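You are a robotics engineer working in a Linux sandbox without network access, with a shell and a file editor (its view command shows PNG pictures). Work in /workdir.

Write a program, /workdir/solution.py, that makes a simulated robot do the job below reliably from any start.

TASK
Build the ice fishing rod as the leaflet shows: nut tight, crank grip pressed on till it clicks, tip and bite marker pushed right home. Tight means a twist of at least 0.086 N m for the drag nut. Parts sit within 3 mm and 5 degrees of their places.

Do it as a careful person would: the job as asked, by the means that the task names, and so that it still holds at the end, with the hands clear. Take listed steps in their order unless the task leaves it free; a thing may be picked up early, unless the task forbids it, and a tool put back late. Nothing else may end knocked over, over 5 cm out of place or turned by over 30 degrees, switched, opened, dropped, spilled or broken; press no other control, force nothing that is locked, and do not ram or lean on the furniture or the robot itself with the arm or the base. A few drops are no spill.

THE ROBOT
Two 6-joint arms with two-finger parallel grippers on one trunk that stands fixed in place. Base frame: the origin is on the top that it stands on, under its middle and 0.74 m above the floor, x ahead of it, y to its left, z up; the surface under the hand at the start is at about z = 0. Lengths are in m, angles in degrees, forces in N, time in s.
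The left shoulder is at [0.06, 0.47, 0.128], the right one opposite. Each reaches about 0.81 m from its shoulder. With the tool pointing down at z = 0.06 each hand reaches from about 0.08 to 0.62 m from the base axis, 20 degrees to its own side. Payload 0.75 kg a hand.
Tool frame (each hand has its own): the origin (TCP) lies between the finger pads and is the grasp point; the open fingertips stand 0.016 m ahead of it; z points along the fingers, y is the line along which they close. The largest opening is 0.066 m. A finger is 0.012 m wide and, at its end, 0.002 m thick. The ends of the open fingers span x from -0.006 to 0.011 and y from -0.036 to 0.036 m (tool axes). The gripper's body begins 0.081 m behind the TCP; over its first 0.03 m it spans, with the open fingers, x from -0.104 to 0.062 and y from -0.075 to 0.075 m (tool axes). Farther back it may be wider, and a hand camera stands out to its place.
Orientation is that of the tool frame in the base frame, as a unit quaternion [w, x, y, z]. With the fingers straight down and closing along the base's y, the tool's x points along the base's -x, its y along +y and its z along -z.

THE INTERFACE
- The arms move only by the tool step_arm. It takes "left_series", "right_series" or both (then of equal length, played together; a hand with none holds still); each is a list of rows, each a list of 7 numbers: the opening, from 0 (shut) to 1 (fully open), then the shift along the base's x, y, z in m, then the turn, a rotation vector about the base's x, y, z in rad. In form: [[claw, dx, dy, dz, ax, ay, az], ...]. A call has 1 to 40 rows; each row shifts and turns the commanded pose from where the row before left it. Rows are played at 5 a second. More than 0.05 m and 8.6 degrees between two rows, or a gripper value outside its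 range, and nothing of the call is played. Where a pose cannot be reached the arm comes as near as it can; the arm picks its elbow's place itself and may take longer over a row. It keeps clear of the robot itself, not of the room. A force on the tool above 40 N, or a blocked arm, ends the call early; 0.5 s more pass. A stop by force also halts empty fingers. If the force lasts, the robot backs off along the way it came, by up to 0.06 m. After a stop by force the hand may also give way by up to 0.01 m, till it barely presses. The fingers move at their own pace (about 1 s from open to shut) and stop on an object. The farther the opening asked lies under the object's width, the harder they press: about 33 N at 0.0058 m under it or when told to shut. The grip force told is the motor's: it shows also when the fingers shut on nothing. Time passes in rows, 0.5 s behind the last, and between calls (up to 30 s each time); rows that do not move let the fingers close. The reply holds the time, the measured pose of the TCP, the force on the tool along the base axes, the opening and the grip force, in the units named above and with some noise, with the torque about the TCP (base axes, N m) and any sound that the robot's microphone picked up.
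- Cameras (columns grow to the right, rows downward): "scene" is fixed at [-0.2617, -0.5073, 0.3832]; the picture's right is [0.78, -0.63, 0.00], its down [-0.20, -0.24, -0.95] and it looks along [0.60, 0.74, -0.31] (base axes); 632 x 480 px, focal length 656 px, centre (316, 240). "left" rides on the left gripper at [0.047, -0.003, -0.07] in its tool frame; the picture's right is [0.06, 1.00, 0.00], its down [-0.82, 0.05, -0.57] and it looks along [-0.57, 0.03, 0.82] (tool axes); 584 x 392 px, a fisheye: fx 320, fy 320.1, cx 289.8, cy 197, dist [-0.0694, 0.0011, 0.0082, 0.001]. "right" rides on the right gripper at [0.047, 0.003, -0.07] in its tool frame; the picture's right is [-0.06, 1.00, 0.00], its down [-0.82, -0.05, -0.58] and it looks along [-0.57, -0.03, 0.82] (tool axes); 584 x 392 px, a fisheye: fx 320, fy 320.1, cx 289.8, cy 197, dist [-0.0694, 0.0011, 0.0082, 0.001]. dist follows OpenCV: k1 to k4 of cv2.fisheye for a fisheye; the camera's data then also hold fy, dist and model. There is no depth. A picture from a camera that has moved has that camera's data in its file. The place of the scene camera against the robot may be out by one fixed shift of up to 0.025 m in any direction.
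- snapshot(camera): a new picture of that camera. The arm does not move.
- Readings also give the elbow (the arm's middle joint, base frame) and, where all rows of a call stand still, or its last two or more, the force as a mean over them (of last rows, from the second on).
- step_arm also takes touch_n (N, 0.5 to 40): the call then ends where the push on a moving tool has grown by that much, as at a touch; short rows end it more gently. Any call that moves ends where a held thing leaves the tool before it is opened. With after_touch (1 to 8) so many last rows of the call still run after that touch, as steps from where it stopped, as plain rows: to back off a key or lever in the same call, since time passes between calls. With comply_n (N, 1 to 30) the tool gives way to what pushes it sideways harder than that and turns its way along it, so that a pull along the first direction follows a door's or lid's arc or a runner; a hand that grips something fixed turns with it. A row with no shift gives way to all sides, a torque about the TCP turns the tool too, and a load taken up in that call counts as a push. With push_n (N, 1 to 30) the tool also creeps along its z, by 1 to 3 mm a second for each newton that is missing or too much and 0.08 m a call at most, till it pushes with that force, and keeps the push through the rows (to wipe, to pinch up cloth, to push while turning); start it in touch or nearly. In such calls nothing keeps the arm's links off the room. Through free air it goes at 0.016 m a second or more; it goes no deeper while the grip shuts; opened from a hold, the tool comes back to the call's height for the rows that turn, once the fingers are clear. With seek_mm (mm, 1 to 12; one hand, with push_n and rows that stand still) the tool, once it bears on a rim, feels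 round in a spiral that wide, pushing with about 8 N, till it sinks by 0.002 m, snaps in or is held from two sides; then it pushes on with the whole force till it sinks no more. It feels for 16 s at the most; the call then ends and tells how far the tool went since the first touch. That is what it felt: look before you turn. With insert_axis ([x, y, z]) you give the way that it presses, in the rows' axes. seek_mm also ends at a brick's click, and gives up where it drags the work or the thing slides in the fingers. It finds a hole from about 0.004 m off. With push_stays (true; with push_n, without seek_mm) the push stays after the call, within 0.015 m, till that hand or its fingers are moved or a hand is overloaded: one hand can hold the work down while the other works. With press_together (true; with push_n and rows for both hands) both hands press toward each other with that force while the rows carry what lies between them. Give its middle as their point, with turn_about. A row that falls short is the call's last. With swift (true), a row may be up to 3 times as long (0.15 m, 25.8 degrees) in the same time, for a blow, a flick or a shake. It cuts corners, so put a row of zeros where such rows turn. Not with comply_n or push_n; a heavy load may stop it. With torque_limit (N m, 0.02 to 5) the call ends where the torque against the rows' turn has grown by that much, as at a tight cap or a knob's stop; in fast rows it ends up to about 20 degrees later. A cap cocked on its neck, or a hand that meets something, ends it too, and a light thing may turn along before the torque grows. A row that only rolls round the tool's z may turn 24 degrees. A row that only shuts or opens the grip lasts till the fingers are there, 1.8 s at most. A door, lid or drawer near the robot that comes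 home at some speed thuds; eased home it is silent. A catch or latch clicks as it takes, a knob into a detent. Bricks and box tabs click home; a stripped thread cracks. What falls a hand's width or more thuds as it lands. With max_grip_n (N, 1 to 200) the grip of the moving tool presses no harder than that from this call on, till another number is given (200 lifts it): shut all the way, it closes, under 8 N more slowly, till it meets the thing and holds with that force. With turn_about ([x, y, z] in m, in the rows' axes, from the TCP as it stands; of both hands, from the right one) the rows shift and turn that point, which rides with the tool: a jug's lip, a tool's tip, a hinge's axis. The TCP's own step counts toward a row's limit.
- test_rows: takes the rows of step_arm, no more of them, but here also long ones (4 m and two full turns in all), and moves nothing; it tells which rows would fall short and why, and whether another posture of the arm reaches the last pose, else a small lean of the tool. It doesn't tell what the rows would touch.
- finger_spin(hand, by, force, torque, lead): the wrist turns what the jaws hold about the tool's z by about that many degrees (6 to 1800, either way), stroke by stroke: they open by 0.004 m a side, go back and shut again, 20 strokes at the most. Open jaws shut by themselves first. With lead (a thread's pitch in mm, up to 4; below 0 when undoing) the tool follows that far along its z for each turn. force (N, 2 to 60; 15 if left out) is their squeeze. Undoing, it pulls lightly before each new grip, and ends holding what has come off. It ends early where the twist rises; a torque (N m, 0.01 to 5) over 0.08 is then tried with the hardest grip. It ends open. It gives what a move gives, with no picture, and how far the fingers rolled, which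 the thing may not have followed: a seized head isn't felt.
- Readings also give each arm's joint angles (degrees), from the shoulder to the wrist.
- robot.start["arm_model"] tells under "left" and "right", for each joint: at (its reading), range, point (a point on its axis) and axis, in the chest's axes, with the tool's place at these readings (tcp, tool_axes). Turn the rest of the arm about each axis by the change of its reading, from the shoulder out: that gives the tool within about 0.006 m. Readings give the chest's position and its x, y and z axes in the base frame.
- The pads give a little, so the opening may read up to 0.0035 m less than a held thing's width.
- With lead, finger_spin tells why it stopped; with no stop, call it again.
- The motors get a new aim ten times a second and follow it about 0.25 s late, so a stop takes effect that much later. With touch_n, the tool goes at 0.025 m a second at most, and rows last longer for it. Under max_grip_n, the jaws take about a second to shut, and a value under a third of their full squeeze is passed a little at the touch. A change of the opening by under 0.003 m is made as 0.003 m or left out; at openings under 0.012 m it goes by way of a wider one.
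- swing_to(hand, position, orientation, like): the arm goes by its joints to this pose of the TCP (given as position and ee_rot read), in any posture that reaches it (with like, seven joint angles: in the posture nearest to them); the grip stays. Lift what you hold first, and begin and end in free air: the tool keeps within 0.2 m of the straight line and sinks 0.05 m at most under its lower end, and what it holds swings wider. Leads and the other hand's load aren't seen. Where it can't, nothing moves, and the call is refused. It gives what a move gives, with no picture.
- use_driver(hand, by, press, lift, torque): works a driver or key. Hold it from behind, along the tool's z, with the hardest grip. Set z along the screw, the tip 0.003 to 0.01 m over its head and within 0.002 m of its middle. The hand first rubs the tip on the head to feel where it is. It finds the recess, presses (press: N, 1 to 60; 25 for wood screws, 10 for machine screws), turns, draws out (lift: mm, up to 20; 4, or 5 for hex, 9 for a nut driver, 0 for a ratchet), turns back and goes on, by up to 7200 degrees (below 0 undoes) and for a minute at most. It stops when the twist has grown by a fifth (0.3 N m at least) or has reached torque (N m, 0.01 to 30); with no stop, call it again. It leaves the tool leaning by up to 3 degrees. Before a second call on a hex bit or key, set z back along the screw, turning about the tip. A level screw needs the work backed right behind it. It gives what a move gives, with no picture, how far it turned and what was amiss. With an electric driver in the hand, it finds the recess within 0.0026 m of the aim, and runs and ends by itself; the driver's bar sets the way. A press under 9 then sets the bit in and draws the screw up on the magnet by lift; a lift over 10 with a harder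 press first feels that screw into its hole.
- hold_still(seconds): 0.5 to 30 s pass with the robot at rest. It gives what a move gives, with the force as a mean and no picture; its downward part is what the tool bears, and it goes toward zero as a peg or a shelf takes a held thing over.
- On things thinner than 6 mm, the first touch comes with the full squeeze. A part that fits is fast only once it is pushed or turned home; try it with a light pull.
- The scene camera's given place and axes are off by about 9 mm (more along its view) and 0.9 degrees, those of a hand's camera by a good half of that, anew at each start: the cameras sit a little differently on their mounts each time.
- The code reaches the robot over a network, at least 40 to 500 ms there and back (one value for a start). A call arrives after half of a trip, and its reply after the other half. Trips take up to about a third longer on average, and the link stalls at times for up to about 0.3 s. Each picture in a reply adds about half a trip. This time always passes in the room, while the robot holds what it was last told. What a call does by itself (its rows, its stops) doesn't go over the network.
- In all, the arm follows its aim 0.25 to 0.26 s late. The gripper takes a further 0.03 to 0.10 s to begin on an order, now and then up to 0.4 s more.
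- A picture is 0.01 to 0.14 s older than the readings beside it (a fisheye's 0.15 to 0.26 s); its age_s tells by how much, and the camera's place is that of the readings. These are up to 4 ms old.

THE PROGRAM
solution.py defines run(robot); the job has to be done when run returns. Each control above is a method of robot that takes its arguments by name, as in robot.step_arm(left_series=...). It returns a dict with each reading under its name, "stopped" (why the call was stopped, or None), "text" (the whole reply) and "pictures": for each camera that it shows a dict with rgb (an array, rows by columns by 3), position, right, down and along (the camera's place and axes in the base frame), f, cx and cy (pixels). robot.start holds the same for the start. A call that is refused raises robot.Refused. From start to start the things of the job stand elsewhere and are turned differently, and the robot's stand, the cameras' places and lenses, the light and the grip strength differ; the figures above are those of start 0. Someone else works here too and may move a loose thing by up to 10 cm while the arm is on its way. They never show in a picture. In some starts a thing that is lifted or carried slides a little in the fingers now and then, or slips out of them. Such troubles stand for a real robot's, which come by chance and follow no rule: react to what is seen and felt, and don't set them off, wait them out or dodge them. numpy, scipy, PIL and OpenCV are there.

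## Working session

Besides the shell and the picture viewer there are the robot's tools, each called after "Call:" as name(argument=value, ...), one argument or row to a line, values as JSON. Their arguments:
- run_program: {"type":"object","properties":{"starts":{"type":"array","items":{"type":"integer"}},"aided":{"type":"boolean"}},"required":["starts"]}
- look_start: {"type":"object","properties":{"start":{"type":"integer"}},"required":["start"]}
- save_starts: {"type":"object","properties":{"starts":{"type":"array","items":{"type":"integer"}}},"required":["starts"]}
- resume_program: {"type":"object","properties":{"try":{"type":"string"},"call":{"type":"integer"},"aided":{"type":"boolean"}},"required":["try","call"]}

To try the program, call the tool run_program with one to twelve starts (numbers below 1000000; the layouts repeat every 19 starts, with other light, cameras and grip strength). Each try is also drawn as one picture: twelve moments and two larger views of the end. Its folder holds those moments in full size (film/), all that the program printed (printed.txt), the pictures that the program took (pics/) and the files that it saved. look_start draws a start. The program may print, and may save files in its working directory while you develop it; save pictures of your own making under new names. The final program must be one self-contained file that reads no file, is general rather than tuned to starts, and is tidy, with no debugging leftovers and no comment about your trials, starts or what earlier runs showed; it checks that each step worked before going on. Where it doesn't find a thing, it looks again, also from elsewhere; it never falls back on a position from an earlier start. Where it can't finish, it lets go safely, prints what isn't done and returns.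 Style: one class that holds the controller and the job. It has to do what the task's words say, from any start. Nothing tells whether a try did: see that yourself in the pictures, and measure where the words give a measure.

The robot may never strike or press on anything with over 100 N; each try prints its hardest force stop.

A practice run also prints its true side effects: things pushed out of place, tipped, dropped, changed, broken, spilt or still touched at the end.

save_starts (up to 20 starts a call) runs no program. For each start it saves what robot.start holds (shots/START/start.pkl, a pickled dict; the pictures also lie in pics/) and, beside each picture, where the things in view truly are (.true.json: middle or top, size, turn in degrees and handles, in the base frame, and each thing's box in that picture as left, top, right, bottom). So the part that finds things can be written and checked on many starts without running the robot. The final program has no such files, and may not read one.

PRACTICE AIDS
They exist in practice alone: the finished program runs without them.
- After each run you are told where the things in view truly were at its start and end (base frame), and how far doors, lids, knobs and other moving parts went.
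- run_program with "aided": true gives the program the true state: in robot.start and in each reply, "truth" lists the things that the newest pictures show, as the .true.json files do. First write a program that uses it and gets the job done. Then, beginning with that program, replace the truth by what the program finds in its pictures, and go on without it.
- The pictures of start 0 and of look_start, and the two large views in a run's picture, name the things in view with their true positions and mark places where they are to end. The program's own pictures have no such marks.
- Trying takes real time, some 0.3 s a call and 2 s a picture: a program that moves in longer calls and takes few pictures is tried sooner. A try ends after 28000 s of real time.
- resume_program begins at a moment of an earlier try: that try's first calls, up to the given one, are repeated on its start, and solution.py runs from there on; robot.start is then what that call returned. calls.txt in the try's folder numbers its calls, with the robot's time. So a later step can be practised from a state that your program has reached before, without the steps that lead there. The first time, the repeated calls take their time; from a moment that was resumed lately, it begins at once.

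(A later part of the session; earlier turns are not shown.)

```bash
cd /workdir; ls; cat src/arm0.py; cat tab.py; python tab.py
```

```text
an1.py
an2.py
kin0.py
lib0.py
mont.py
pics
runs
shots
solution.py
src
start0
tab.py
import pickle
from types import SimpleNamespace as Record
import numpy as np
from scipy.spatial.transform import Rotation
np.set_printoptions(suppress=True,linewidth=200)
DEG = np.pi / 180
DOWN = np.diag([-1.0, 1.0, -1.0])
UPPER_ARM, FOREARM, WRIST_TO_TCP = 0.3059, 0.3, 0.1997
JOINT_LOW = np.array([-170, -88, 14, -170, 14, -170]) * DEG
JOINT_HIGH = np.array([170, 78, 160, 170, 122, 170]) * DEG
FULL_OPENING = 0.066
def turn(vector): return Rotation.from_rotvec(vector).as_matrix()
def turn_vector(matrix): return Rotation.from_matrix(matrix).as_rotvec()
def rot_x(a):
    c, s = np.cos(a), np.sin(a); return np.array([[1, 0, 0], [0, c, -s], [0, s, c]])
def rot_y(a):
    c, s = np.cos(a), np.sin(a); return np.array([[c, 0, s], [0, 1, 0], [-s, 0, c]])
def rot_z(a):
    c, s = np.cos(a), np.sin(a); return np.array([[c, -s, 0], [s, c, 0], [0, 0, 1]])
def pose(R=np.eye(3), p=(0, 0, 0)):
    T = np.eye(4); T[:3, :3], T[:3, 3] = R, p; return T
def forward(shoulder, q):
    upper = rot_z(q[0]) @ rot_y(q[1]); fore = upper @ rot_y(q[2])
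    R = fore @ rot_z(q[3]) @ rot_y(q[4]) @ rot_z(q[5])
    return pose(R, shoulder + UPPER_ARM * upper[:, 2] + FOREARM * fore[:, 2] + WRIST_TO_TCP * R[:, 2])
def inverse(shoulder, T):
    w = T[:3, 3] - WRIST_TO_TCP * T[:3, 2] - shoulder
    bend = np.arccos(np.clip((w @ w - UPPER_ARM ** 2 - FOREARM ** 2) / (2 * UPPER_ARM * FOREARM), -1, 1))
    lift = np.arctan2(np.hypot(w[0], w[1]), w[2]) - np.arctan2(FOREARM * np.sin(bend), UPPER_ARM + FOREARM * np.cos(bend))
    swing = np.arctan2(w[1], w[0])
    M = (rot_z(swing) @ rot_y(lift + bend)).T @ T[:3, :3]
    return np.array([swing, lift, bend, np.arctan2(M[1, 2], M[0, 2]), np.arccos(np.clip(M[2, 2], -1, 1)), np.arctan2(M[2, 1], -M[2, 0])])
def reachable(q): return bool(np.all(q > JOINT_LOW) and np.all(q < JOINT_HIGH))
class A:
    def __init__(self, robot):
        self.robot = robot; self.arms = {}; self.n=0; self.calls=0
        for name in ('left', 'right'):
            arm = Record(name=name, shoulder=np.array(robot.start['chest position']) + robot.start['arm_model'][name]['point'][1], grip=1.0)
            self.arms[name] = arm
        self.read(robot.start)
        for arm in self.arms.values():
            arm.aim = pose(DOWN, arm.read[:3, 3])
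            arm.lead = inverse(arm.shoulder, arm.aim) - arm.q
            arm.play = np.zeros((6, 2)); arm.play[:,0]=arm.lead
            arm.play_cov = np.tile(np.diag([0.3 * DEG, 0.1 * DEG]) ** 2, (6, 1, 1))
    def read(self, reply):
        self.reply = reply
        for arm in self.arms.values():
            w, x, y, z = reply[arm.name + '_ee_rot']
            arm.read = pose(Rotation.from_quat([x, y, z, w]).as_matrix(), reply[arm.name + '_position'])
            arm.q = inverse(arm.shoulder, arm.read)
            arm.width = reply[arm.name + '_width']; arm.force = np.array(reply[arm.name + '_force'])
    def friction(self, q):
        reach = UPPER_ARM * np.sin(q[1]) + FOREARM * np.sin(q[1] + q[2])
        return np.array([0.17, 0.28 + 1.85 * reach, 0.5, 0.1, 0.24, 0.2]) * DEG
    def play_rows(self, arm, aims, **options):
        rows, at = [], arm.aim
        for aim in aims:
            shift, rot = aim[:3, 3] - at[:3, 3], turn_vector(aim[:3, :3] @ at[:3, :3].T)
            n = int(max(np.linalg.norm(shift) / 0.048, np.linalg.norm(rot) / (8.4 * DEG))) + 1
            rows += [[arm.grip, *(shift / n).tolist(), *(rot / n).tolist()]] * n
            at = aim
        for k in range(0, len(rows), 40):
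            self.read(self.robot.step_arm(**{arm.name + '_series': rows[k:k + 40]}, **options)); self.calls+=1
            extra=[l for l in self.reply['text'].split('\n') if not l.startswith(('t:','left_','right_','chest','left joints','right joints'))]
            if extra or self.reply['stopped']: print('!!',self.reply['stopped'],extra)
        arm.aim = at
        arm.lead = inverse(arm.shoulder, at) - arm.q
    def follow(self, arm, path, **options):
        aims, last, lead, way = [], arm.q, arm.lead.copy(), np.zeros(6)
        for q in path:
            moving = np.abs(q - last) > 0.025 * DEG
            way = np.where(moving, np.sign(q - last), way)
            lead = np.where(way != 0, arm.play[:, 0] + way * (self.friction(q) + arm.play[:, 1]), lead)
            aims.append(forward(arm.shoulder, q + lead)); last = np.where(moving, q, last)
        start = arm.q
        self.play_rows(arm, aims, **options)
        travel = np.abs(arm.q - start)
        arm.play_cov[:, 0, 0] += (0.012 * travel[:3].max() + 0.03 * DEG) ** 2
        arm.play_cov[:, 1, 1] += (0.002 * travel[:3].max()) ** 2
        for j in np.flatnonzero(way):
            h = np.array([1, way[j]]); P = arm.play_cov[j]
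            gain = P @ h / (h @ P @ h + (0.07 * DEG + 0.005 * travel[j]) ** 2)
            arm.play[j] += gain * (arm.lead[j] - way[j] * self.friction(arm.q)[j] - h @ arm.play[j])
            arm.play_cov[j] = P - np.outer(gain, h @ P)
    def line(self, arm, start, goal, step=0.03):
        q0, q1 = inverse(arm.shoulder, start), inverse(arm.shoulder, goal)
        n = int(max(np.linalg.norm(goal[:3, 3] - start[:3, 3]) / step, np.abs(q1 - q0).max() / (8 * DEG))) + 1
        path = []
        for s in np.arange(1, n + 1) / n:
            T = forward(arm.shoulder, q0 + s * (q1 - q0))
            T[:3, 3] = start[:3, 3] + s * (goal[:3, 3] - start[:3, 3])
            q = inverse(arm.shoulder, T)
            path.append(q if reachable(q) else q0 + s * (q1 - q0))
        return path
    def error(self, arm, goal):
        return goal[:3, 3] - arm.read[:3, 3], turn_vector(goal[:3, :3] @ arm.read[:3, :3].T)
    def move(self, arm, goal, tol=None, step=0.03, verbose=False):
        self.follow(arm, self.line(arm, arm.read, goal, step))
        for k in range(8):
            shift, rot = self.error(arm, goal)
            if verbose: print('   ',k,(shift*1000).round(1),(rot/DEG).round(2))
            if tol is None or (np.hypot(*shift[:2]) < tol and abs(shift[2]) < 3 * tol and np.linalg.norm(rot) < 0.6 * DEG): return k
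            if np.linalg.norm(rot) < 0.5 * DEG:
                J = np.array([forward(arm.shoulder, arm.q + 1e-4 * e)[:3, 3] - forward(arm.shoulder, arm.q)[:3, 3] for e in np.eye(6)[:3]]).T / 1e-4
                self.follow(arm, [arm.q + np.r_[np.linalg.solve(J, shift), 0, 0, 0]])
            else:
                self.follow(arm, [inverse(arm.shoulder, goal)])
        return 8
    def jaws(self, arm, width, **o):
        arm.grip = float(np.clip(width / FULL_OPENING, 0, 1)); self.play_rows(arm, [arm.aim], **o)
    def snap(self, arm, tag=''):
        self.read(self.robot.hold_still(seconds=0.5))
        r=self.robot.snapshot(camera=arm.name); r['last']=self.reply; r['tag']=tag
        pickle.dump(r,open(f'snap{self.n:03d}_{arm.name}{tag}.pkl','wb')); self.n+=1
        return r
import json,glob,pickle
import numpy as np
from PIL import Image
names={}
for s in range(19):
    T={}
    for c in ['scene','left','right']:
        for t in json.load(open(f'shots/{s}/pics/000_{c}.true.json'))['things']:
            T[t['name']]=t
    for n,t in T.items():
        names.setdefault(n,[]).append((s,t))
for n,l in names.items():
    print(n)
    for s,t in l:
        print('  ',s,t['centre'],t['size'],t['yaw'],t['tilt'],t['foot_top_z'],{k:v for k,v in t.items() if k not in('name','centre','size','yaw','tilt','foot_top_z','box')} or '')
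ims=[Image.fromarray(pickle.load(open(f'shots/{s}/start.pkl','rb'))['pictures']['scene']['rgb']) for s in range(19)]
for k in range(0,19,9):
    M=Image.new('RGB',(632*3,480*3))
    for i,im in enumerate(ims[k:k+9]): M.paste(im,((i%3)*632,(i//3)*480))
    M.save(f'/tmp/m{k}.png')
rod handle
   0 [0.166, 0.079, 0.02] [0.234, 0.07, 0.04] -108.0 0 [0.0, 0.041] 
   1 [0.242, 0.128, 0.02] [0.234, 0.07, 0.04] -72.0 0 [0.0, 0.041] 
   2 [0.177, 0.248, 0.02] [0.234, 0.07, 0.04] -58.0 0 [0.0, 0.041] 
   3 [0.177, 0.062, 0.02] [0.234, 0.07, 0.04] -116.0 0 [0.0, 0.041] 
   4 [0.259, 0.259, 0.02] [0.234, 0.07, 0.04] -114.0 0 [0.0, 0.041] 
   5 [0.173, 0.19, 0.02] [0.234, 0.07, 0.04] -79.0 0 [0.0, 0.041] 
   6 [0.215, 0.297, 0.02] [0.234, 0.07, 0.04] -87.0 0 [0.0, 0.041] 
   7 [0.189, 0.001, 0.02] [0.234, 0.07, 0.04] 46.0 0 [0.0, 0.041] 
   8 [0.203, 0.219, 0.02] [0.234, 0.07, 0.04] 6.0 0 [0.0, 0.041] 
   9 [0.187, 0.159, 0.02] [0.234, 0.07, 0.04] 126.0 0 [0.0, 0.041] 
   10 [0.126, -0.01, 0.02] [0.234, 0.07, 0.04] -107.0 0 [0.0, 0.041] 
   11 [0.26, 0.105, 0.02] [0.234, 0.07, 0.04] -148.0 0 [0.0, 0.041] 
   12 [0.105, 0.172, 0.02] [0.234, 0.07, 0.04] 128.0 0 [0.0, 0.041] 
   13 [0.137, -0.197, 0.02] [0.234, 0.07, 0.04] 168.0 0 [0.0, 0.041] 
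   14 [0.195, 0.165, 0.02] [0.234, 0.07, 0.04] -77.0 0 [0.0, 0.041] 
   15 [0.16, 0.128, 0.02] [0.234, 0.07, 0.04] 101.0 0 [0.0, 0.041] 
   16 [0.159, 0.166, 0.02] [0.234, 0.07, 0.04] 148.0 0 [0.0, 0.041] 
   17 [0.269, -0.153, 0.02] [0.234, 0.07, 0.04] -88.0 0 [0.0, 0.041] 
   18 [0.201, 0.13, 0.02] [0.234, 0.07, 0.04] 10.0 0 [0.0, 0.041] 
cork washer
   0 [0.365, 0.205, 0.02] [0.032, 0.032, 0.003] -79.0 0 [0.018, 0.021] 
   1 [0.39, 0.199, 0.02] [0.032, 0.032, 0.003] -85.0 0 [0.018, 0.021] 
   2 [0.359, 0.381, 0.02] [0.032, 0.032, 0.003] -91.0 0 [0.018, 0.021] 
   3 [0.32, 0.135, 0.02] [0.032, 0.032, 0.003] -90.0 0 [0.018, 0.021] 
   4 [0.417, 0.225, 0.02] [0.032, 0.032, 0.003] -91.0 0 [0.018, 0.021] 
   5 [0.356, 0.292, 0.02] [0.032, 0.032, 0.003] -96.0 0 [0.018, 0.021] 
   6 [0.435, 0.204, 0.02] [0.032, 0.032, 0.003] -92.0 0 [0.018, 0.021] 
   7 [0.41, 0.152, 0.02] [0.032, 0.032, 0.003] -93.0 0 [0.018, 0.021] 
   8 [0.441, 0.273, 0.02] [0.032, 0.032, 0.003] -67.0 0 [0.018, 0.021] 
   9 [0.401, 0.116, 0.02] [0.032, 0.032, 0.003] -89.0 0 [0.018, 0.021] 
   10 [0.36, 0.035, 0.02] [0.032, 0.032, 0.003] -96.0 0 [0.018, 0.021] 
   11 [0.372, 0.366, 0.02] [0.032, 0.032, 0.003] -116.0 0 [0.018, 0.021] 
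   12 [0.357, 0.269, 0.02] [0.032, 0.032, 0.003] -86.0 0 [0.018, 0.021] 
   13 [0.322, 0.074, 0.02] [0.032, 0.032, 0.003] -120.0 0 [0.018, 0.021] 
   14 [0.371, 0.215, 0.02] [0.032, 0.032, 0.003] -87.0 0 [0.018, 0.021] 
   15 [0.393, 0.293, 0.02] [0.032, 0.032, 0.003] -94.0 0 [0.018, 0.021] 
   16 [0.359, 0.161, 0.02] [0.032, 0.032, 0.003] -84.0 0 [0.018, 0.021] 
   17 [0.421, 0.128, 0.02] [0.032, 0.032, 0.003] -86.0 0 [0.018, 0.021] 
   18 [0.368, 0.29, 0.02] [0.032, 0.032, 0.003] -100.0 0 [0.018, 0.021] 
red line spool
   0 [0.203, -0.164, 0.012] [0.058, 0.058, 0.024] 157.0 0 [0.0, 0.025] 
   1 [0.203, -0.101, 0.012] [0.058, 0.058, 0.024] -161.0 0 [0.0, 0.025] 
   2 [0.127, 0.008, 0.012] [0.058, 0.058, 0.024] 159.0 0 [0.0, 0.025] 
   3 [0.125, -0.239, 0.012] [0.058, 0.058, 0.024] -177.0 0 [0.0, 0.025] 
   4 [0.21, -0.09, 0.012] [0.058, 0.058, 0.024] -46.0 0 [0.0, 0.025] 
   5 [0.184, -0.053, 0.012] [0.058, 0.058, 0.024] 90.0 0 [0.0, 0.025] 
   6 [0.216, 0.033, 0.012] [0.058, 0.058, 0.024] -156.0 0 [0.0, 0.025] 
   7 [0.065, -0.174, 0.012] [0.058, 0.058, 0.024] -95.0 0 [0.0, 0.025] 
   8 [0.257, -0.094, 0.012] [0.058, 0.058, 0.024] 74.0 0 [0.0, 0.025] 
   9 [0.15, -0.032, 0.012] [0.058, 0.058, 0.024] 69.0 0 [0.0, 0.025] 
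   10 [0.107, -0.289, 0.012] [0.058, 0.058, 0.024] 18.0 0 [0.0, 0.025] 
   11 [0.31, -0.202, 0.012] [0.058, 0.058, 0.024] -43.0 0 [0.0, 0.025] 
   12 [0.262, -0.114, 0.012] [0.058, 0.058, 0.024] -97.0 0 [0.0, 0.025] 
   13 [0.333, -0.186, 0.012] [0.058, 0.058, 0.024] 124.0 0 [0.0, 0.025] 
   14 [0.196, -0.147, 0.012] [0.058, 0.058, 0.024] -74.0 0 [0.0, 0.025] 
   15 [0.305, 0.159, 0.012] [0.058, 0.058, 0.024] 83.0 0 [0.0, 0.025] 
   16 [0.209, -0.248, 0.012] [0.058, 0.058, 0.024] -168.0 0 [0.0, 0.025] 
   17 [0.039, -0.169, 0.012] [0.058, 0.058, 0.024] -95.0 0 [0.0, 0.025] 
   18 [0.2, -0.135, 0.012] [0.058, 0.058, 0.024] -71.0 0 [0.0, 0.025] 
brass washer
   0 [0.375, 0.151, 0.019] [0.022, 0.022, 0.002] -79.0 0 [0.018, 0.02] 
   1 [0.395, 0.144, 0.019] [0.022, 0.022, 0.002] -85.0 0 [0.018, 0.02] 
   2 [0.358, 0.326, 0.019] [0.022, 0.022, 0.002] -91.0 0 [0.018, 0.02] 
   3 [0.32, 0.08, 0.019] [0.022, 0.022, 0.002] -90.0 0 [0.018, 0.02] 
   4 [0.416, 0.17, 0.019] [0.022, 0.022, 0.002] -91.0 0 [0.018, 0.02] 
   5 [0.35, 0.238, 0.019] [0.022, 0.022, 0.002] -96.0 0 [0.018, 0.02] 
   6 [0.433, 0.149, 0.019] [0.022, 0.022, 0.002] -92.0 0 [0.018, 0.02] 
   7 [0.407, 0.097, 0.019] [0.022, 0.022, 0.002] -93.0 0 [0.018, 0.02] 
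   8 [0.463, 0.222, 0.019] [0.022, 0.022, 0.002] -67.0 0 [0.018, 0.02] 
   9 [0.402, 0.061, 0.019] [0.022, 0.022, 0.002] -89.0 0 [0.018, 0.02] 
   10 [0.354, -0.02, 0.019] [0.022, 0.022, 0.002] -96.0 0 [0.018, 0.02] 
   11 [0.348, 0.317, 0.019] [0.022, 0.022, 0.002] -116.0 0 [0.018, 0.02] 
   12 [0.361, 0.214, 0.019] [0.022, 0.022, 0.002] -86.0 0 [0.018, 0.02] 
   13 [0.294, 0.027, 0.019] [0.022, 0.022, 0.002] -120.0 0 [0.018, 0.02] 
   14 [0.374, 0.16, 0.019] [0.022, 0.022, 0.002] -87.0 0 [0.018, 0.02] 
   15 [0.389, 0.238, 0.019] [0.022, 0.022, 0.002] -94.0 0 [0.018, 0.02] 
   16 [0.365, 0.106, 0.019] [0.022, 0.022, 0.002] -84.0 0 [0.018, 0.02] 
   17 [0.425, 0.073, 0.019] [0.022, 0.022, 0.002] -86.0 0 [0.018, 0.02] 
   18 [0.359, 0.236, 0.019] [0.022, 0.022, 0.002] -100.0 0 [0.018, 0.02] 
yellow rod tip
   0 [0.371, -0.058, 0.02] [0.2, 0.014, 0.014] -123.0 9 [0.012, 0.028] 
   1 [0.364, -0.133, 0.02] [0.2, 0.014, 0.014] -90.0 9 [0.012, 0.028] 
   2 [0.338, -0.002, 0.02] [0.2, 0.014, 0.014] -70.0 9 [0.012, 0.028] 
   3 [0.281, -0.23, 0.02] [0.2, 0.014, 0.014] -126.0 9 [0.012, 0.028] 
   4 [0.399, -0.035, 0.02] [0.2, 0.014, 0.014] -107.0 9 [0.012, 0.028] 
   5 [0.368, -0.066, 0.02] [0.2, 0.014, 0.014] -100.0 9 [0.012, 0.028] 
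   6 [0.447, -0.056, 0.02] [0.2, 0.014, 0.014] -94.0 9 [0.012, 0.028] 
   7 [0.392, -0.156, 0.02] [0.2, 0.014, 0.014] -99.0 9 [0.012, 0.028] 
   8 [0.442, 0.037, 0.02] [0.2, 0.014, 0.014] -78.0 9 [0.012, 0.028] 
   9 [0.372, -0.097, 0.02] [0.2, 0.014, 0.014] -64.0 9 [0.012, 0.028] 
   10 [0.317, -0.21, 0.02] [0.2, 0.014, 0.014] -93.0 9 [0.012, 0.028] 
   11 [0.479, 0.014, 0.02] [0.2, 0.014, 0.014] -83.0 9 [0.012, 0.028] 
   12 [0.339, 0.034, 0.02] [0.2, 0.014, 0.014] -103.0 9 [0.012, 0.028] 
   13 [0.457, -0.16, 0.02] [0.2, 0.014, 0.014] -93.0 9 [0.012, 0.028] 
   14 [0.445, -0.019, 0.02] [0.2, 0.014, 0.014] -64.0 9 [0.012, 0.028] 
   15 [0.485, -0.102, 0.02] [0.2, 0.014, 0.014] -90.0 9 [0.012, 0.028] 
   16 [0.381, -0.134, 0.02] [0.2, 0.014, 0.014] -74.0 9 [0.012, 0.028] 
   17 [0.451, -0.097, 0.02] [0.2, 0.014, 0.014] -96.0 9 [0.012, 0.028] 
   18 [0.455, 0.027, 0.02] [0.2, 0.014, 0.014] -71.0 9 [0.012, 0.028] 
bite marker
   0 [0.339, -0.025, 0.02] [0.058, 0.011, 0.011] -123.0 0 [0.015, 0.026] 
   1 [0.32, -0.122, 0.02] [0.058, 0.011, 0.011] -90.0 0 [0.015, 0.026] 
   2 [0.293, -0.007, 0.02] [0.058, 0.011, 0.011] -70.0 0 [0.015, 0.026] 
   3 [0.252, -0.195, 0.02] [0.058, 0.011, 0.011] -126.0 0 [0.015, 0.026] 
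   4 [0.36, -0.012, 0.02] [0.058, 0.011, 0.011] -107.0 0 [0.015, 0.026] 
   5 [0.327, -0.047, 0.02] [0.058, 0.011, 0.011] -100.0 0 [0.015, 0.026] 
   6 [0.404, -0.042, 0.02] [0.058, 0.011, 0.011] -94.0 0 [0.015, 0.026] 
   7 [0.35, -0.138, 0.02] [0.058, 0.011, 0.011] -99.0 0 [0.015, 0.026] 
   8 [0.396, 0.038, 0.02] [0.058, 0.011, 0.011] -78.0 0 [0.015, 0.026] 
   9 [0.327, -0.107, 0.02] [0.058, 0.011, 0.011] -64.0 0 [0.015, 0.026] 
   10 [0.273, -0.196, 0.02] [0.058, 0.011, 0.011] -93.0 0 [0.015, 0.026] 
   11 [0.433, 0.02, 0.02] [0.058, 0.011, 0.011] -83.0 0 [0.015, 0.026] 
   12 [0.298, 0.055, 0.02] [0.058, 0.011, 0.011] -103.0 0 [0.015, 0.026] 
   13 [0.414, -0.147, 0.02] [0.058, 0.011, 0.011] -93.0 0 [0.015, 0.026] 
   14 [0.4, -0.028, 0.02] [0.058, 0.011, 0.011] -64.0 0 [0.015, 0.026] 
   15 [0.441, -0.091, 0.02] [0.058, 0.011, 0.011] -90.0 0 [0.015, 0.026] 
   16 [0.335, -0.136, 0.02] [0.058, 0.011, 0.011] -74.0 0 [0.015, 0.026] 
   17 [0.408, -0.081, 0.02] [0.058, 0.011, 0.011] -96.0 0 [0.015, 0.026] 
   18 [0.41, 0.024, 0.02] [0.058, 0.011, 0.011] -71.0 0 [0.015, 0.026] 
drag nut
   0 [0.229, 0.296, 0.007] [0.025, 0.025, 0.014] -95.0 0 [0.0, 0.014] 
   1 [0.285, 0.288, 0.007] [0.025, 0.025, 0.014] 32.0 0 [0.0, 0.014] 
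   2 [0.388, 0.452, 0.015] [0.025, 0.025, 0.014] 111.0 0 [0.008, 0.022] 
   3 [0.394, 0.202, 0.007] [0.025, 0.025, 0.014] -44.0 0 [0.0, 0.014] 
   4 [0.519, 0.247, 0.007] [0.025, 0.025, 0.014] 121.0 0 [0.0, 0.014] 
   5 [0.36, 0.337, 0.015] [0.025, 0.025, 0.014] -96.0 0 [0.008, 0.022] 
   6 [0.309, 0.257, 0.007] [0.025, 0.025, 0.014] 119.0 0 [0.0, 0.014] 
   7 [0.336, 0.096, 0.007] [0.025, 0.025, 0.014] -139.0 0 [0.0, 0.014] 
   8 [0.262, 0.337, 0.007] [0.025, 0.025, 0.014] 32.0 0 [0.0, 0.014] 
   9 [0.4, 0.161, 0.015] [0.025, 0.025, 0.014] -89.0 0 [0.008, 0.022] 
   10 [0.322, 0.252, 0.007] [0.025, 0.025, 0.014] -96.0 0 [0.0, 0.014] 
   11 [0.377, 0.225, 0.007] [0.025, 0.025, 0.014] -179.0 0 [0.0, 0.014] 
   12 [0.434, 0.214, 0.007] [0.025, 0.025, 0.014] 2.0 0 [0.0, 0.014] 
   13 [0.441, 0.135, 0.007] [0.025, 0.025, 0.014] -59.0 0 [0.0, 0.014] 
   14 [0.442, 0.118, 0.007] [0.025, 0.025, 0.014] 92.0 0 [0.0, 0.014] 
   15 [0.435, 0.092, 0.007] [0.025, 0.025, 0.014] -150.0 0 [0.0, 0.014] 
   16 [0.461, 0.173, 0.007] [0.025, 0.025, 0.014] -75.0 0 [0.0, 0.014] 
   17 [0.28, 0.175, 0.007] [0.025, 0.025, 0.014] -132.0 0 [0.0, 0.014] 
   18 [0.454, 0.287, 0.007] [0.025, 0.025, 0.014] -26.0 0 [0.0, 0.014] 
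crank grip
   0 [0.335, 0.43, 0.006] [0.013, 0.013, 0.025] 140.0 89 [0.0, 0.013] 
   1 [0.165, 0.341, 0.006] [0.013, 0.013, 0.025] 77.0 89 [0.0, 0.013] 
   2 [0.311, 0.487, 0.006] [0.013, 0.013, 0.025] 168.0 88 [-0.003, 0.015] 
   3 [0.282, 0.222, 0.01] [0.013, 0.013, 0.025] -165.0 118 [-0.002, 0.023] 
   4 [0.397, 0.408, 0.006] [0.013, 0.013, 0.025] -156.0 89 [0.0, 0.013] 
   5 [0.511, 0.334, 0.006] [0.013, 0.013, 0.025] -168.0 89 [0.0, 0.013] 
   6 [0.373, 0.342, 0.006] [0.013, 0.013, 0.025] 108.0 89 [0.0, 0.013] 
   7 [0.511, 0.162, 0.006] [0.013, 0.013, 0.025] -152.0 89 [0.0, 0.013] 
   8 [0.339, 0.462, 0.006] [0.013, 0.013, 0.025] 160.0 89 [0.0, 0.013] 
   9 [0.346, 0.33, 0.006] [0.013, 0.013, 0.025] -179.0 89 [0.0, 0.013] 
   10 [0.391, 0.271, 0.006] [0.013, 0.013, 0.025] -98.0 89 [0.0, 0.013] 
   11 [0.551, 0.406, 0.006] [0.013, 0.013, 0.025] 12.0 89 [0.0, 0.013] 
   12 [0.475, 0.398, 0.006] [0.013, 0.013, 0.025] -7.0 89 [0.0, 0.013] 
   13 [0.299, 0.279, 0.006] [0.013, 0.013, 0.025] -84.0 89 [0.0, 0.013] 
   14 [0.437, 0.248, 0.006] [0.013, 0.013, 0.025] 131.0 89 [0.0, 0.013] 
   15 [0.346, 0.361, 0.006] [0.013, 0.013, 0.025] 4.0 88 [-0.003, 0.015] 
   16 [0.42, 0.31, 0.006] [0.013, 0.013, 0.025] 81.0 89 [0.0, 0.013] 
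   17 [0.395, 0.292, 0.006] [0.013, 0.013, 0.025] 176.0 89 [0.0, 0.013] 
   18 [0.493, 0.392, 0.006] [0.013, 0.013, 0.025] -29.0 89 [0.0, 0.013] 
tip rest
   0 [0.36, -0.033, 0.011] [0.19, 0.08, 0.021] -123.0 0 [0.0, 0.021] 
   1 [0.342, -0.118, 0.011] [0.19, 0.08, 0.021] -90.0 0 [0.0, 0.021] 
   3 [0.272, -0.204, 0.011] [0.19, 0.08, 0.021] -126.0 0 [0.0, 0.021] 
   4 [0.383, -0.014, 0.011] [0.19, 0.08, 0.021] -107.0 0 [0.0, 0.021] 
   7 [0.372, -0.137, 0.011] [0.19, 0.08, 0.021] -99.0 0 [0.0, 0.021] 
   8 [0.417, 0.047, 0.011] [0.19, 0.08, 0.021] -78.0 0 [0.0, 0.021] 
   9 [0.345, -0.094, 0.011] [0.19, 0.08, 0.021] -64.0 0 [0.0, 0.021] 
   10 [0.295, -0.194, 0.011] [0.19, 0.08, 0.021] -93.0 0 [0.0, 0.021] 
   11 [0.455, 0.026, 0.011] [0.19, 0.08, 0.021] -83.0 0 [0.0, 0.021] 
   12 [0.32, 0.054, 0.011] [0.19, 0.08, 0.021] -103.0 0 [0.0, 0.021] 
   13 [0.436, -0.144, 0.011] [0.19, 0.08, 0.021] -93.0 0 [0.0, 0.021] 
   14 [0.418, -0.015, 0.011] [0.19, 0.08, 0.021] -64.0 0 [0.0, 0.021] 
   15 [0.463, -0.087, 0.011] [0.19, 0.08, 0.021] -90.0 0 [0.0, 0.021] 
   16 [0.356, -0.126, 0.011] [0.19, 0.08, 0.021] -74.0 0 [0.0, 0.021] 
   17 [0.43, -0.079, 0.011] [0.19, 0.08, 0.021] -96.0 0 [0.0, 0.021] 
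   18 [0.429, 0.034, 0.011] [0.19, 0.08, 0.021] -71.0 0 [0.0, 0.021] 
parts board
   0 [0.362, 0.219, 0.012] [0.2, 0.06, 0.024] -79.0 0 [0.0, 0.024] 
   1 [0.389, 0.214, 0.012] [0.2, 0.06, 0.024] -85.0 0 [0.0, 0.024] 
   2 [0.359, 0.396, 0.012] [0.2, 0.06, 0.024] -91.0 0 [0.0, 0.024] 
   3 [0.32, 0.15, 0.012] [0.2, 0.06, 0.024] -90.0 0 [0.0, 0.024] 
   4 [0.418, 0.24, 0.012] [0.2, 0.06, 0.024] -91.0 0 [0.0, 0.024] 
   5 [0.357, 0.307, 0.012] [0.2, 0.06, 0.024] -96.0 0 [0.0, 0.024] 
   6 [0.435, 0.219, 0.012] [0.2, 0.06, 0.024] -92.0 0 [0.0, 0.024] 
   7 [0.411, 0.167, 0.012] [0.2, 0.06, 0.024] -93.0 0 [0.0, 0.024] 
   8 [0.435, 0.286, 0.012] [0.2, 0.06, 0.024] -67.0 0 [0.0, 0.024] 
   9 [0.401, 0.131, 0.012] [0.2, 0.06, 0.024] -89.0 0 [0.0, 0.024] 
   10 [0.361, 0.049, 0.012] [0.2, 0.06, 0.024] -96.0 0 [0.0, 0.024] 
   11 [0.379, 0.38, 0.012] [0.2, 0.06, 0.024] -116.0 0 [0.0, 0.024] 
   12 [0.356, 0.284, 0.012] [0.2, 0.06, 0.024] -86.0 0 [0.0, 0.024] 
   13 [0.33, 0.087, 0.012] [0.2, 0.06, 0.024] -120.0 0 [0.0, 0.024] 
   14 [0.37, 0.23, 0.012] [0.2, 0.06, 0.024] -87.0 0 [0.0, 0.024] 
   15 [0.394, 0.308, 0.012] [0.2, 0.06, 0.024] -94.0 0 [0.0, 0.024] 
   16 [0.357, 0.176, 0.012] [0.2, 0.06, 0.024] -84.0 0 [0.0, 0.024] 
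   17 [0.42, 0.143, 0.012] [0.2, 0.06, 0.024] -86.0 0 [0.0, 0.024] 
   18 [0.371, 0.305, 0.012] [0.2, 0.06, 0.024] -100.0 0 [0.0, 0.024] 
leaflet
   0 [0.567, 0.046, 0.133] [0.42, 0.193, 0.265] -88.0 0 [0.0, 0.265] 
   1 [0.549, 0.165, 0.133] [0.42, 0.193, 0.265] -88.0 0 [0.0, 0.265] 
   2 [0.558, 0.168, 0.133] [0.42, 0.193, 0.265] -99.0 0 [0.0, 0.265] 
   3 [0.518, -0.079, 0.133] [0.42, 0.193, 0.265] -87.0 0 [0.0, 0.265] 
   4 [0.602, -0.039, 0.133] [0.42, 0.193, 0.265] -99.0 0 [0.0, 0.265] 
   6 [0.598, 0.159, 0.133] [0.42, 0.193, 0.265] -86.0 0 [0.0, 0.265] 
   7 [0.583, -0.168, 0.133] [0.42, 0.193, 0.265] -85.0 0 [0.0, 0.265] 
   8 [0.632, 0.199, 0.133] [0.42, 0.193, 0.265] -89.0 0 [0.0, 0.265] 
   9 [0.57, 0.014, 0.133] [0.42, 0.193, 0.265] -88.0 0 [0.0, 0.265] 
   10 [0.555, -0.19, 0.133] [0.42, 0.193, 0.265] -86.0 0 [0.0, 0.265] 
   11 [0.636, 0.098, 0.133] [0.42, 0.193, 0.265] -90.0 0 [0.0, 0.265] 
   12 [0.577, 0.108, 0.133] [0.42, 0.193, 0.265] -88.0 0 [0.0, 0.265] 
   13 [0.628, -0.123, 0.133] [0.42, 0.193, 0.265] -92.0 0 [0.0, 0.265] 
   14 [0.623, 0.023, 0.133] [0.42, 0.193, 0.265] -87.0 0 [0.0, 0.265] 
   15 [0.643, 0.05, 0.133] [0.42, 0.193, 0.265] -91.0 0 [0.0, 0.265] 
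   16 [0.561, -0.073, 0.133] [0.42, 0.193, 0.265] -89.0 0 [0.0, 0.265] 
   17 [0.621, -0.131, 0.133] [0.42, 0.193, 0.265] -85.0 0 [0.0, 0.265] 
   18 [0.628, 0.072, 0.133] [0.42, 0.193, 0.265] -85.0 0 [0.0, 0.265] 
woolly hat
   1 [0.571, 0.548, 0.093] [0.177, 0.141, 0.186] -75.0 0 [0.0, 0.186] 
   2 [0.57, 0.648, 0.093] [0.177, 0.141, 0.186] -75.0 0 [0.0, 0.186] 
   3 [0.521, 0.448, 0.093] [0.177, 0.141, 0.186] -75.0 0 [0.0, 0.186] 
   5 [0.57, 0.548, 0.093] [0.177, 0.141, 0.186] -75.0 0 [0.0, 0.186] 
   6 [0.62, 0.598, 0.093] [0.177, 0.141, 0.186] -75.0 0 [0.0, 0.186] 
   8 [0.621, 0.648, 0.093] [0.177, 0.141, 0.186] -75.0 0 [0.0, 0.186] 
   9 [0.621, 0.448, 0.093] [0.177, 0.141, 0.186] -75.0 0 [0.0, 0.186] 
   10 [0.571, 0.398, 0.093] [0.177, 0.141, 0.186] -75.0 0 [0.0, 0.186] 
   12 [0.571, 0.598, 0.093] [0.177, 0.141, 0.186] -75.0 0 [0.0, 0.186] 
   15 [0.621, 0.548, 0.093] [0.177, 0.141, 0.186] -75.0 0 [0.0, 0.186] 
   18 [0.621, 0.598, 0.093] [0.177, 0.141, 0.186] -75.0 0 [0.0, 0.186] 
ice fishing lure
   2 [0.62, -0.32, 0.006] [0.056, 0.014, 0.011] -101.0 0 [0.0, 0.011] 
   5 [0.62, -0.42, 0.006] [0.056, 0.014, 0.011] -101.0 0 [0.0, 0.011] 
   6 [0.67, -0.37, 0.006] [0.056, 0.014, 0.011] -101.0 0 [0.0, 0.011] 
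   7 [0.67, -0.52, 0.006] [0.056, 0.014, 0.011] -101.0 0 [0.0, 0.011] 
   10 [0.62, -0.57, 0.006] [0.056, 0.014, 0.011] -101.0 0 [0.0, 0.011] 
   13 [0.67, -0.52, 0.006] [0.056, 0.014, 0.011] -101.0 0 [0.0, 0.011] 
cloudberry jar
   2 [0.63, -0.72, 0.053] [0.07, 0.067, 0.105] -127.0 0 [0.0, 0.105] 
   5 [0.63, -0.82, 0.053] [0.07, 0.067, 0.105] -127.0 0 [0.0, 0.105] 
   6 [0.68, -0.77, 0.053] [0.07, 0.067, 0.105] -127.0 0 [0.0, 0.105] 
```

View /workdir/start0/pics/000_scene.png

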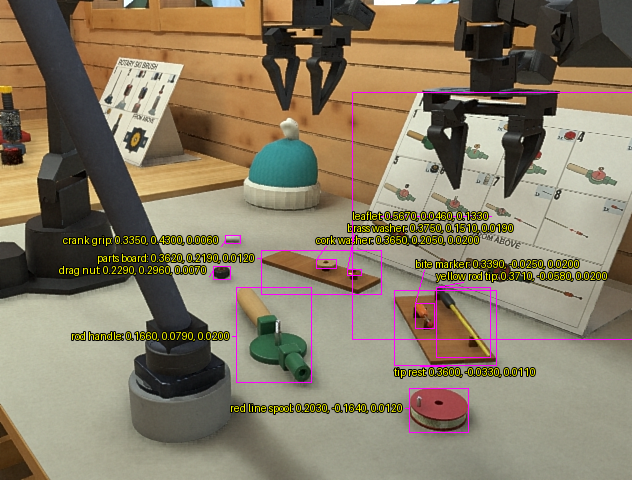

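```bash
cd /workdir; ls runs runs/005_start1/s runs/003_start0; cat mont.py; cat lib0.py; python mont.py /tmp/a.png 3 1 180 runs/005_start1/s/snap00[0-8]*.png 2>&1 | tail -2
```

```text
runs:
002_start1
003_start0
004_start0
004_start1
005_start1
006_start2
007_start2

runs/003_start0:
calls.txt
film
film.png
pics
printed.txt
snap00_left.pkl
snap01_left.pkl
snap02_left.pkl
snap03_left.pkl
snap04_left.pkl
snap05_left.pkl
snap06_left.pkl
snap07_left.pkl
snap08_left.pkl
snap09_left.pkl
snap10_left.pkl
snap11_right.pkl
snap12_scene.pkl
solution.py

runs/005_start1/s:
000_lefthandle.png
001_lefthandle.png
002_lefthandle.png
003_lefthandle.png
004_lefthandle.png
005_lefthandle.png
006_lefthandle.png
007_lefthandle.png
008_lefthandle.png
009_leftnut.png
010_leftnut.png
011_leftnut.png
012_leftcrank.png
013_leftcrank.png
014_leftcrank.png
015_leftcrank.png
016_leftcrank.png
017_leftcrank.png
018_leftboard.png
019_leftboard.png
020_leftboard.png
021_leftboard.png
022_leftboard.png
023_rightspool.png
024_rightspool.png
025_rightspool.png
026_rightspool.png
027_rightmarker.png
028_rightmarker.png
029_rightmarker.png
030_rightmarker.png
031_rightmarker.png
032_rightmarker.png
033_righttip.png
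034_righttip.png
035_righttip.png
036_righttip.png
037_rightsocket.png
038_rightsocket.png
039_rightsocket.png
import sys
from PIL import Image, ImageDraw
# usage: mont.py out cols scale rot files...
out,cols,scale,rot=sys.argv[1],int(sys.argv[2]),float(sys.argv[3]),int(sys.argv[4])
fs=sys.argv[5:]
ims=[Image.open(f).convert('RGB') for f in fs]
if rot: ims=[i.rotate(rot) for i in ims]
ims=[i.resize((int(i.width*scale),int(i.height*scale)),Image.LANCZOS) for i in ims]
w=max(i.width for i in ims);h=max(i.height for i in ims)
M=Image.new('RGB',(w*cols,h*((len(ims)+cols-1)//cols)))
for k,i in enumerate(ims):
    ImageDraw.Draw(i).text((3,3),fs[k].split('/')[-1],fill=(255,255,0))
    M.paste(i,((k%cols)*w,(k//cols)*h))
M.save(out)
import numpy as np, pickle, os, time
from scipy.spatial.transform import Rotation as Rot
np.set_printoptions(suppress=True,linewidth=200)
DOWN=np.diag([-1.,1,-1])
def q2R(q): return Rot.from_quat([q[1],q[2],q[3],q[0]]).as_matrix()
def R2q(R):
    q=Rot.from_matrix(R).as_quat(); return [float(q[3]),float(q[0]),float(q[1]),float(q[2])]
def rz(d): return Rot.from_euler('z',d,degrees=True).as_matrix()
def ry(d): return Rot.from_euler('y',d,degrees=True).as_matrix()
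def rx(d): return Rot.from_euler('x',d,degrees=True).as_matrix()
class B:
    def __init__(s,robot):
        s.r=robot; s.last=robot.start
        s.p={h:np.array(robot.start[h+'_position']) for h in('left','right')}
        s.R={h:q2R(robot.start[h+'_ee_rot']) for h in('left','right')}
        s.g={'left':1.,'right':1.}
        s.n=0; s.log=[]; s.quiet=False
    def go(s,h,p=None,R=None,g=None,step=0.04,rstep=8,hold=0,tag='',**kw):
        p=s.p[h] if p is None else np.array(p,float); R=s.R[h] if R is None else R
        if g is not None: s.g[h]=g
        d=p-s.p[h]; rv=Rot.from_matrix(R@s.R[h].T).as_rotvec()
        n=max(1,int(np.ceil(max(np.linalg.norm(d)/step,np.degrees(np.linalg.norm(rv))/rstep))))
        rows=[[s.g[h],*(d/n),*(rv/n)] for _ in range(n)]+[[s.g[h],0,0,0,0,0,0]]*hold
        rows=[[float(x) for x in r] for r in rows]
        while rows:
            r=s.r.step_arm(**{h+'_series':rows[:40]},**kw); rows=rows[40:]
        s.p[h]=p; s.R[h]=R; s.last=r
        s.log.append(dict(h=h,p=p,R=R,r=r,tag=tag))
        e=np.array(r[h+'_position'])-p; er=np.degrees(Rot.from_matrix(q2R(r[h+'_ee_rot'])@R.T).as_rotvec())
        extra=[l for l in r['text'].split('\n') if not l.startswith(('t:','left_','right_','chest','left joints','right joints'))]
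        if not s.quiet or extra or r['stopped']: print(h,'t',r['t'],'cmd',p.round(4),'err',(e*1000).round(1),er.round(1),'F',r[h+'_force'],'w',r[h+'_width'],r['stopped'],extra)
        return r
    def snap(s,c,tag=''):
        r=s.r.snapshot(camera=c); r['last']=s.last; r['tag']=tag
        pickle.dump(r,open(f'snap{s.n:03d}_{c}{tag}.pkl','wb')); s.n+=1
        return r
    def save(s): pickle.dump(dict(start=s.r.start,log=s.log),open('log.pkl','wb'))
    fp = builtins.open(filename, "rb")
FileNotFoundError: [Errno 2] No such file or directory: 'runs/005_start1/s/snap00[0-8]*.png'
```

```bash
cd /workdir; python mont.py /tmp/a.png 3 1 180 runs/005_start1/s/00[0-8]*.png;  python mont.py /tmp/b.png 3 1 180 runs/005_start1/s/009*.png runs/005_start1/s/01[0-7]*.png; python mont.py /tmp/c.png 3 1 180 runs/005_start1/s/01[89]*.png runs/005_start1/s/02[0-6]*.png; python mont.py /tmp/d.png 4 0.85 180 runs/005_start1/s/02[7-9]*.png runs/005_start1/s/03[0-8]*.png
```

```text
(no output)
```

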